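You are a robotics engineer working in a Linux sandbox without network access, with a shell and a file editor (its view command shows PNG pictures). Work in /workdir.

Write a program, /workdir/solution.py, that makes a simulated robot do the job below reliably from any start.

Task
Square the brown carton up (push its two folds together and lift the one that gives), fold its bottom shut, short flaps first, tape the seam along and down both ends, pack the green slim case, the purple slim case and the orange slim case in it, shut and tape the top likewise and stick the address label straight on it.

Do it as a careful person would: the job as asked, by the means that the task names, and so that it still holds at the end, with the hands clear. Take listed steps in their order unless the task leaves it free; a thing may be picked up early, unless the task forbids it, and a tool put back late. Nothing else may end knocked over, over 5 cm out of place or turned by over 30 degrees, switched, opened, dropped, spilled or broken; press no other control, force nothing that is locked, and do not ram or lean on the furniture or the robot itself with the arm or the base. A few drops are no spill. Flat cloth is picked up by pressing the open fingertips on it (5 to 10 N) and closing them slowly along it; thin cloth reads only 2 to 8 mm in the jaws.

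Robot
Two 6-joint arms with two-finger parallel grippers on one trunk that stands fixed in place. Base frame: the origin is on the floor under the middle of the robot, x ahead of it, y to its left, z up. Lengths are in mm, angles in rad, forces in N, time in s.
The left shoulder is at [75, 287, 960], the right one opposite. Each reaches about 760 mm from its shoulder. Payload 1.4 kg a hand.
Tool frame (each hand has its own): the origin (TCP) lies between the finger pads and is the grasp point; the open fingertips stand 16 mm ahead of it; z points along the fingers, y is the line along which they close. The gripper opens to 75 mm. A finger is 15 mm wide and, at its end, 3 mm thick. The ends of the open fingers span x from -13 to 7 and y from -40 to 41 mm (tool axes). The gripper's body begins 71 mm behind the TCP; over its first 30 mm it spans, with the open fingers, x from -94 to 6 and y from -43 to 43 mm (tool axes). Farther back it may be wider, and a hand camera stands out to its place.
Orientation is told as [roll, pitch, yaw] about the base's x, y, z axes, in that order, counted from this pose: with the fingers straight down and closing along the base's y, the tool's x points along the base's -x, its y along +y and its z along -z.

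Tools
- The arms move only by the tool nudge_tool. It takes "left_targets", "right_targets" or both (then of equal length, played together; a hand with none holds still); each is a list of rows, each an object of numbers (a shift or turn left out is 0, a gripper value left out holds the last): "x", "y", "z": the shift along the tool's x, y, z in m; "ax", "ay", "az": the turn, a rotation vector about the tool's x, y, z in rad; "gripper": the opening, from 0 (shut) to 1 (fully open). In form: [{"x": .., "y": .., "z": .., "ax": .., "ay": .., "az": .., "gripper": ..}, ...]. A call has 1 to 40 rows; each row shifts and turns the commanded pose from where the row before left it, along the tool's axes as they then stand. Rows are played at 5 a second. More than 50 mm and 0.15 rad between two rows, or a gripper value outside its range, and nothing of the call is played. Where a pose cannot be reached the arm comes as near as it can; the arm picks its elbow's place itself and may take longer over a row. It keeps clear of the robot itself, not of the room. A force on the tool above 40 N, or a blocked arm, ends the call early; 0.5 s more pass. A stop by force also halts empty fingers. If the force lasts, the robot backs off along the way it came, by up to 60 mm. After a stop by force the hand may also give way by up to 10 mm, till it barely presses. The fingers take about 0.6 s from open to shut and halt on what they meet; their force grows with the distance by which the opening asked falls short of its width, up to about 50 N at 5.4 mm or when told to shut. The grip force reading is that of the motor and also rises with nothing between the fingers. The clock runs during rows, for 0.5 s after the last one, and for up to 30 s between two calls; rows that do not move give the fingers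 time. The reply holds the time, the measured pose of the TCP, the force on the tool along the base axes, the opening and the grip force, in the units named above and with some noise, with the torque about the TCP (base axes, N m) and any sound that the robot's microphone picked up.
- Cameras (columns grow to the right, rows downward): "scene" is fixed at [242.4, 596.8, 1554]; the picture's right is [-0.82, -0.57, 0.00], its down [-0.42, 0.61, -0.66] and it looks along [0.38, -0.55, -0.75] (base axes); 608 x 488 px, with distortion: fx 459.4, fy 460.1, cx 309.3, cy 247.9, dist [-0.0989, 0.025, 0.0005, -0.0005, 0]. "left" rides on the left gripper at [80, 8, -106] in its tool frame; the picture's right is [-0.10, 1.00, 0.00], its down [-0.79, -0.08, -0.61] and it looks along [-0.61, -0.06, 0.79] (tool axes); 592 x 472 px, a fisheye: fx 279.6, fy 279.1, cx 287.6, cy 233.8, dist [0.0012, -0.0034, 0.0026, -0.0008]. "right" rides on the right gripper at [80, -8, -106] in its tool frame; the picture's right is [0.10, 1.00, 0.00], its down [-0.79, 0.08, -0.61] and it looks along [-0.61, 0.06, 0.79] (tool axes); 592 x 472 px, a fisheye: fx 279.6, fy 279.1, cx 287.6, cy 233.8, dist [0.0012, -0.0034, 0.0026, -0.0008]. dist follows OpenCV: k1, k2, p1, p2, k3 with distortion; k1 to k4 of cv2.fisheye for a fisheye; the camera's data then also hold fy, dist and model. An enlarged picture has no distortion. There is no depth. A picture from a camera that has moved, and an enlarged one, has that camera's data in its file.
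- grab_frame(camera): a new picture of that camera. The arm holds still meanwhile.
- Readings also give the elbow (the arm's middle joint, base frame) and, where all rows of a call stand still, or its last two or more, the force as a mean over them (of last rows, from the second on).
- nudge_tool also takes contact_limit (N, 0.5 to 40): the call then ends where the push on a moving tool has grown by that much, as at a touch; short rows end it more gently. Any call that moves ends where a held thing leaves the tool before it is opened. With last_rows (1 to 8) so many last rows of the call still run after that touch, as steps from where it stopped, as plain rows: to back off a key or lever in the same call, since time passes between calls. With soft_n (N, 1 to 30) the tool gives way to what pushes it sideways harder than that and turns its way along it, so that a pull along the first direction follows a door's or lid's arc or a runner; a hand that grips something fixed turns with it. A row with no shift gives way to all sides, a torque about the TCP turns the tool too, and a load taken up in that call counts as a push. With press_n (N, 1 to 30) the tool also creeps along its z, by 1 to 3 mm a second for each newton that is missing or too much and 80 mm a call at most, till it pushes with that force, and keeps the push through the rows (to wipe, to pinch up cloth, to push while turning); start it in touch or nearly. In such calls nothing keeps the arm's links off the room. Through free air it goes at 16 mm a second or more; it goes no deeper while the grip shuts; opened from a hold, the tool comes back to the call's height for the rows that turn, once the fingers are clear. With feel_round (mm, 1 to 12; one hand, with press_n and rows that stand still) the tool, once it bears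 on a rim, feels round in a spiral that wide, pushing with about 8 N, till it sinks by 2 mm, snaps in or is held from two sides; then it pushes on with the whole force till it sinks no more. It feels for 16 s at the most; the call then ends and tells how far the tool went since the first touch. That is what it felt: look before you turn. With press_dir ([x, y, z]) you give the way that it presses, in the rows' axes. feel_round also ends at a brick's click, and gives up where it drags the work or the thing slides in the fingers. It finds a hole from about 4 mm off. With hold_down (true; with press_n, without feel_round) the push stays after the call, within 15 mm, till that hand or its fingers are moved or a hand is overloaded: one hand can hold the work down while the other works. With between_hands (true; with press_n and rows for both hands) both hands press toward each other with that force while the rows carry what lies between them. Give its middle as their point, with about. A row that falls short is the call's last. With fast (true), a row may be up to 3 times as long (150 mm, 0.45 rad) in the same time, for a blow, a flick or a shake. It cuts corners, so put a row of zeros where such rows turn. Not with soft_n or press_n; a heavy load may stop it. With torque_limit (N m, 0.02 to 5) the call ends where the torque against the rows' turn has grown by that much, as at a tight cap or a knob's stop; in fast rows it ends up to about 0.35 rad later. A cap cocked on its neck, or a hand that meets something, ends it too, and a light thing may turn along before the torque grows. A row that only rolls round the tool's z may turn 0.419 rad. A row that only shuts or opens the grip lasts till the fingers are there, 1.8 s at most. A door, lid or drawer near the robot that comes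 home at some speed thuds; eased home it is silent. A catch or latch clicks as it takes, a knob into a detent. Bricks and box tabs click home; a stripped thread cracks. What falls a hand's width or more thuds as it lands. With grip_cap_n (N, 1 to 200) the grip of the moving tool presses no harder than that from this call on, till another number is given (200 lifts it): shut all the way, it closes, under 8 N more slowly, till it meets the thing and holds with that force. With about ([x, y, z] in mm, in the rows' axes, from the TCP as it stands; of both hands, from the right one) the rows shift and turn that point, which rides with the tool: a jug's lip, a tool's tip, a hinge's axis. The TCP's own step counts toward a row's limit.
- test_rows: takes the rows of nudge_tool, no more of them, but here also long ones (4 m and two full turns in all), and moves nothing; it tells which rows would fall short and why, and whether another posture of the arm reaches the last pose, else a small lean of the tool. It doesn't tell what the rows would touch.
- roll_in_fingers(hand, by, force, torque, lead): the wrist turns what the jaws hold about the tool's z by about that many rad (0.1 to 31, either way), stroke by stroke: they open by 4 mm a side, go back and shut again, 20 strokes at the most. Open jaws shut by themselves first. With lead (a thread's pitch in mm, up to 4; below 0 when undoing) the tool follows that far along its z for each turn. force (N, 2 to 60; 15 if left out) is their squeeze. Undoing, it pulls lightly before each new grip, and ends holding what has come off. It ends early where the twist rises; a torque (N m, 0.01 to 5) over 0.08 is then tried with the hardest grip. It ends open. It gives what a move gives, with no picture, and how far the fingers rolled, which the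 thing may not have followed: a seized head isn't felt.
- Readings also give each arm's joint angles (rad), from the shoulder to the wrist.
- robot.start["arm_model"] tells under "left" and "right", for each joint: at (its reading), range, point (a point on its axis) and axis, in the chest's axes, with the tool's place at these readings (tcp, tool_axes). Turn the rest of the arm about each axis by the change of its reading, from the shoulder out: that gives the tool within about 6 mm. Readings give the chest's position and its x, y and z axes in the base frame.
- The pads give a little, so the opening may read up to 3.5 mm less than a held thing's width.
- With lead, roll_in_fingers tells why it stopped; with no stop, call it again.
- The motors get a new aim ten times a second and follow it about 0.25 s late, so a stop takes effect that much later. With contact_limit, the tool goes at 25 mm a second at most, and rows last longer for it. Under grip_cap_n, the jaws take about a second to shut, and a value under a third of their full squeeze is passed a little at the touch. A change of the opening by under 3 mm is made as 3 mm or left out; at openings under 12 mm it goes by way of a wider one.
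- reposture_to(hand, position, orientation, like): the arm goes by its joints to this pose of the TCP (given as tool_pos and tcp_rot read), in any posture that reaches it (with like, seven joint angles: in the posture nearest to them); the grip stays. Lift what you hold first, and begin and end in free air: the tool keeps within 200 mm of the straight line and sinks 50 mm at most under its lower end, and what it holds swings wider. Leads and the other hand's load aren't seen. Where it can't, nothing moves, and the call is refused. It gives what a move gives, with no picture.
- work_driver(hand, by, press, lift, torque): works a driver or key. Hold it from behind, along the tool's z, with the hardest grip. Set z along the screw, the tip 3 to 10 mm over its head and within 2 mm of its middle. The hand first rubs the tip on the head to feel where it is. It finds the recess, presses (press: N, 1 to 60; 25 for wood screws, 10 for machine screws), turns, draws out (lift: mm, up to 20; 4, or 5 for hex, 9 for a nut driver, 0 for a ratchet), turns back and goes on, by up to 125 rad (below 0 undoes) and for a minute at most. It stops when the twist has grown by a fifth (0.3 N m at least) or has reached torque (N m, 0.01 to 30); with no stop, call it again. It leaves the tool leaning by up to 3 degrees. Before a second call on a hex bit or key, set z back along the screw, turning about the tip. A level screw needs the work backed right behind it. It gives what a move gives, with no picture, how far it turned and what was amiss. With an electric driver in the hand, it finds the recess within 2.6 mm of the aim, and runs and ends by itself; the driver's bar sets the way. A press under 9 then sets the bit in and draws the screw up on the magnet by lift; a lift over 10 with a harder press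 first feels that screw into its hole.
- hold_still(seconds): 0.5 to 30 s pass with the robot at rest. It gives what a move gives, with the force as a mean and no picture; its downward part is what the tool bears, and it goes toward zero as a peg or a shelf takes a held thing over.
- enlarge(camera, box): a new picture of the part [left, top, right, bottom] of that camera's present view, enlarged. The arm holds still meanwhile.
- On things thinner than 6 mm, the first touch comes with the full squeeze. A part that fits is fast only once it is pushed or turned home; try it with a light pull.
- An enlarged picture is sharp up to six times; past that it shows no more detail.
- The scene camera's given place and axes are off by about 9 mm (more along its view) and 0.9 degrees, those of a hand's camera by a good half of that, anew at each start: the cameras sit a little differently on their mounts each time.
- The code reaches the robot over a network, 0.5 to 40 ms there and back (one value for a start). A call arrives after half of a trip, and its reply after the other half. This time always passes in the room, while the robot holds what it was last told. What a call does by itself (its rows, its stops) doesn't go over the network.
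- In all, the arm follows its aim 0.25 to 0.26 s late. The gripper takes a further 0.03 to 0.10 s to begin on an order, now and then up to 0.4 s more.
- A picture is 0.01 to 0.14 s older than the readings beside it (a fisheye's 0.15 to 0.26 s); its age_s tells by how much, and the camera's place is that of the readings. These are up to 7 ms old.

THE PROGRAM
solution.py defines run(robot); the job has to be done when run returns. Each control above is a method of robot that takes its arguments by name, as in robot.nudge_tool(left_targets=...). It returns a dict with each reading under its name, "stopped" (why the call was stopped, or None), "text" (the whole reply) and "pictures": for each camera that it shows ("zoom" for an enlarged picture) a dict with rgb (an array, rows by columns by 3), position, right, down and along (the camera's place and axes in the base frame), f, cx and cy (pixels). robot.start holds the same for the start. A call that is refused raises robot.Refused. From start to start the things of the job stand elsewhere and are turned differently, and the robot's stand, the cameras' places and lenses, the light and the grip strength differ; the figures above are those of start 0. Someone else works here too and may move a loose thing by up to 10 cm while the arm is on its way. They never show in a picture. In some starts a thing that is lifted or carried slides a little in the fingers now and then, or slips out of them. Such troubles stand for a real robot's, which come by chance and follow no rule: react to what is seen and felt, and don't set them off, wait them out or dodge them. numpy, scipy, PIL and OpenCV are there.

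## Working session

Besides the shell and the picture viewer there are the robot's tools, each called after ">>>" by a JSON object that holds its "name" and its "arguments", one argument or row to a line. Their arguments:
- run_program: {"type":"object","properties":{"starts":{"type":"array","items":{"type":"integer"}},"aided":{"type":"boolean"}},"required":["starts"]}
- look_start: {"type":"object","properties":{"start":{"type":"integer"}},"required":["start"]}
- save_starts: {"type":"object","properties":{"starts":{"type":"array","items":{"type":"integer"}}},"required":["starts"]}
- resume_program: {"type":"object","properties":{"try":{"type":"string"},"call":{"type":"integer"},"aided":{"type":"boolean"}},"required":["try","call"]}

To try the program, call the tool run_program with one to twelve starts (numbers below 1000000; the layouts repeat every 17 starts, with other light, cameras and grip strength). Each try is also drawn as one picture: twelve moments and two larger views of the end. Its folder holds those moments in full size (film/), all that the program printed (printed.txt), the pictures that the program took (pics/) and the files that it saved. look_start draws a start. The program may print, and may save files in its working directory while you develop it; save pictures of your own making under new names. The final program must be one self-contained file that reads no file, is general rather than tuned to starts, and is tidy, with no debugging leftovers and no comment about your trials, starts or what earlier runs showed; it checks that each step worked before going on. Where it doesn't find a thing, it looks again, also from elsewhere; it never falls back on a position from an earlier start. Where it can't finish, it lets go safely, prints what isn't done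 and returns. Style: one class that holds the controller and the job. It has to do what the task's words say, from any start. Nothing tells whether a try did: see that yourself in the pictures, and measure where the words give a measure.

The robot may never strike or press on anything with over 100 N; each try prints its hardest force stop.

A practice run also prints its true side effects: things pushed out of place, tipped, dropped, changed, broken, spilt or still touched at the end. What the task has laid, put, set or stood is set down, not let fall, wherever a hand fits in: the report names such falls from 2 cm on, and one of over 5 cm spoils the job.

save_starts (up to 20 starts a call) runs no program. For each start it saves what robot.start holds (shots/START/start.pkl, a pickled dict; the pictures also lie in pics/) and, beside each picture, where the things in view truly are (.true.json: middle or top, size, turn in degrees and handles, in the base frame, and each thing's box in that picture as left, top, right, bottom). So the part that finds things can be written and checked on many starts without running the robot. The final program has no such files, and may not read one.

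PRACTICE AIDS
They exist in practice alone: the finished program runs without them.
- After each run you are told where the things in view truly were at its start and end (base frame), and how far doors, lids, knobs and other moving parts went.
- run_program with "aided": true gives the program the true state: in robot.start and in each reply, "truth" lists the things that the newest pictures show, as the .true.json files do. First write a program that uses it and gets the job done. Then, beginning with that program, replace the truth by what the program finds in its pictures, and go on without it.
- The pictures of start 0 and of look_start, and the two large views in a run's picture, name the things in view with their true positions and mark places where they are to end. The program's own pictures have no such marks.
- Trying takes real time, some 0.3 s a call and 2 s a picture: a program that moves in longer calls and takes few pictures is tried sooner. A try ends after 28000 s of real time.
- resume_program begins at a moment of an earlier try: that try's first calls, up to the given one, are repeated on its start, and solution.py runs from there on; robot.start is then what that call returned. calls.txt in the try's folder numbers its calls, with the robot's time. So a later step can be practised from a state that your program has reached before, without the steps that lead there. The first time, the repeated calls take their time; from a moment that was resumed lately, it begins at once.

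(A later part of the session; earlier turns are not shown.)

```bash
cd /workdir; dev/S 113; wc -l src/*.py
```

```text
--- 113_start34
 #114>> left hand out of reach: row 22 (row 22: the arm would meet the other arm; short by 4.0 mm and 0.0 rad)
142:set_up 421:seal 459:set_upright 
 #531>> the right forearm leant on something, up to 4 N
 #532>> the right forearm leant on something, up to 4 N
 #544>> the right forearm leant on something, up to 5 N
608:pack 853:seal 905:label 927:job 
--- 113_start36
spot address label None q0.42
143:set_up 
ERR #342 the tape did not take [tape_seam:1405] TRUE [385,62,876,24]
559:seal 
ERR #583 the top of the carton does not show [tape_is_up:1516, see_tape:1457] TRUE [383,51,876,24]
ERR #615 the top of the carton does not show [tape_is_up:1516, see_tape:1457] TRUE [383,51,876,24]
ERR #647 the top of the carton does not show [tape_is_up:1516, see_tape:1457] TRUE [383,51,876,24]
ERR #679 the top of the carton does not show [tape_is_up:1516, see_tape:1457] TRUE [383,51,876,24]
710:job 
--- 113_start39
137:set_up 410:seal 478:set_upright 
 #587>> stopped in row 7 (right hand): the held thing left the tool
ERR #587 the arms were stopped: stopped in row 7 (right hand): the held thing left the tool [put_case:1607] TRUE [398,41,792,1]
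 #632>> the right forearm leant on something, up to 5 N
 #633>> the right forearm leant on something, up to 5 N
 #642>> the right forearm leant on something, up to 5 N
703:pack 956:seal 1022:label 1044:job 
--- 113_start40
149:set_up 437:seal 
ERR #504 the top of the carton does not show [tape_is_up:1516, see_tape:1457] TRUE [391,18,792,1]
ERR #536 the top of the carton does not show [tape_is_up:1516, see_tape:1457] TRUE [391,18,792,1]
ERR #568 the top of the carton does not show [tape_is_up:1516, see_tape:1457] TRUE [391,18,792,1]
ERR #600 the top of the carton does not show [tape_is_up:1516, see_tape:1457] TRUE [391,18,792,1]
632:job 
--- 113_start41
ERR #103 a thing kept moving [square:1003, come_to:908] TRUE [444,133,747,-1]
ERR #133 a thing kept moving [square:1003, come_to:908] TRUE [444,133,747,-1]
197:set_up 470:seal 508:set_upright 655:pack 893:seal 951:label 976:job 
--- 113_start43
spot address label None q0.45
145:set_up 
ERR #163 the hand did not get down round the handle of the tape gun [slide_gun:1289, take_gun:1275] TRUE [463,75,876,9]
458:seal 528:set_upright 
ERR #655 the orange case lies out of reach [take_case:1586] TRUE [398,27,792,1]
ERR #687 the orange case lies out of reach [take_case:1586] TRUE [398,27,792,1]
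753:pack 1006:seal 
spot address label None q0.50
spot address label None q0.49
ERR #1048 the label is not in the fingers [lay_label:1747, label_in_fingers:1732] TRUE [394,61,792,27]
1111:label 1135:job 
--- 113_start44
139:set_up 448:seal 515:set_upright 
spot address label None q0.47
spot address label None q0.49
 #620>> the right forearm leant on something, up to 5 N
 #621>> the right forearm leant on something, up to 5 N
 #631>> the right forearm leant on something, up to 6 N
691:pack 982:seal 
spot address label None q0.22
spot address label None q0.22
spot address label None q0.21
spot address label None q0.22
spot address label None q0.39
spot address label None q0.38
1055:label 1080:job 
--- 113_start46
139:set_up 
 #321>> stopped in row 11 (left hand): the arm was blocked
ERR #321 the arms were stopped: stopped in row 11 (left hand): the arm was blocked [tape_near_end:1389] TRUE [402,52,876,21]
 #323>> stopped in row 6 (left hand): the arm was blocked
ERR #323 the arms were stopped: stopped in row 6 (left hand): the arm was blocked [let_go:1798] TRUE [397,52,876,20]
 #325>> stopped in row 6 (left hand): the arm was blocked
ERR #325 the arms were stopped: stopped in row 6 (left hand): the arm was blocked [let_go:1798] TRUE [393,51,876,20]
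 #327>> stopped in row 6 (left hand): the arm was blocked
ERR #327 the arms were stopped: stopped in row 6 (left hand): the arm was blocked [let_go:1798] TRUE [388,50,876,20]
spot tape gun None q-0.00
spot tape gun None q-0.07
spot tape gun None q0.41
spot tape gun None q0.43
spot tape gun None q-1.00
--- 113_start49
136:set_up 415:seal 
ERR #482 the top of the carton does not show [tape_is_up:1516, see_tape:1457] TRUE [382,28,792,-4]
ERR #514 the top of the carton does not show [tape_is_up:1516, see_tape:1457] TRUE [382,28,792,-4]
ERR #546 the top of the carton does not show [tape_is_up:1516, see_tape:1457] TRUE [382,28,792,-4]
ERR #578 the top of the carton does not show [tape_is_up:1516, see_tape:1457] TRUE [382,28,792,-4]
612:job 
--- 113_start50
spot orange case None q0.40
spot orange case None q0.31
150:set_up 427:seal 466:set_upright 643:pack 888:seal 949:label 973:job 
  140 src/0_geometry.py
  143 src/1_vision.py
  244 src/2_shapes.py
  317 src/4_motion.py
   79 src/5_find.py
  236 src/6_open.py
   95 src/7_close.py
  239 src/8_tape.py
  190 src/90_pack.py
  105 src/91_label.py
   68 src/92_job.py
 1856 total
```

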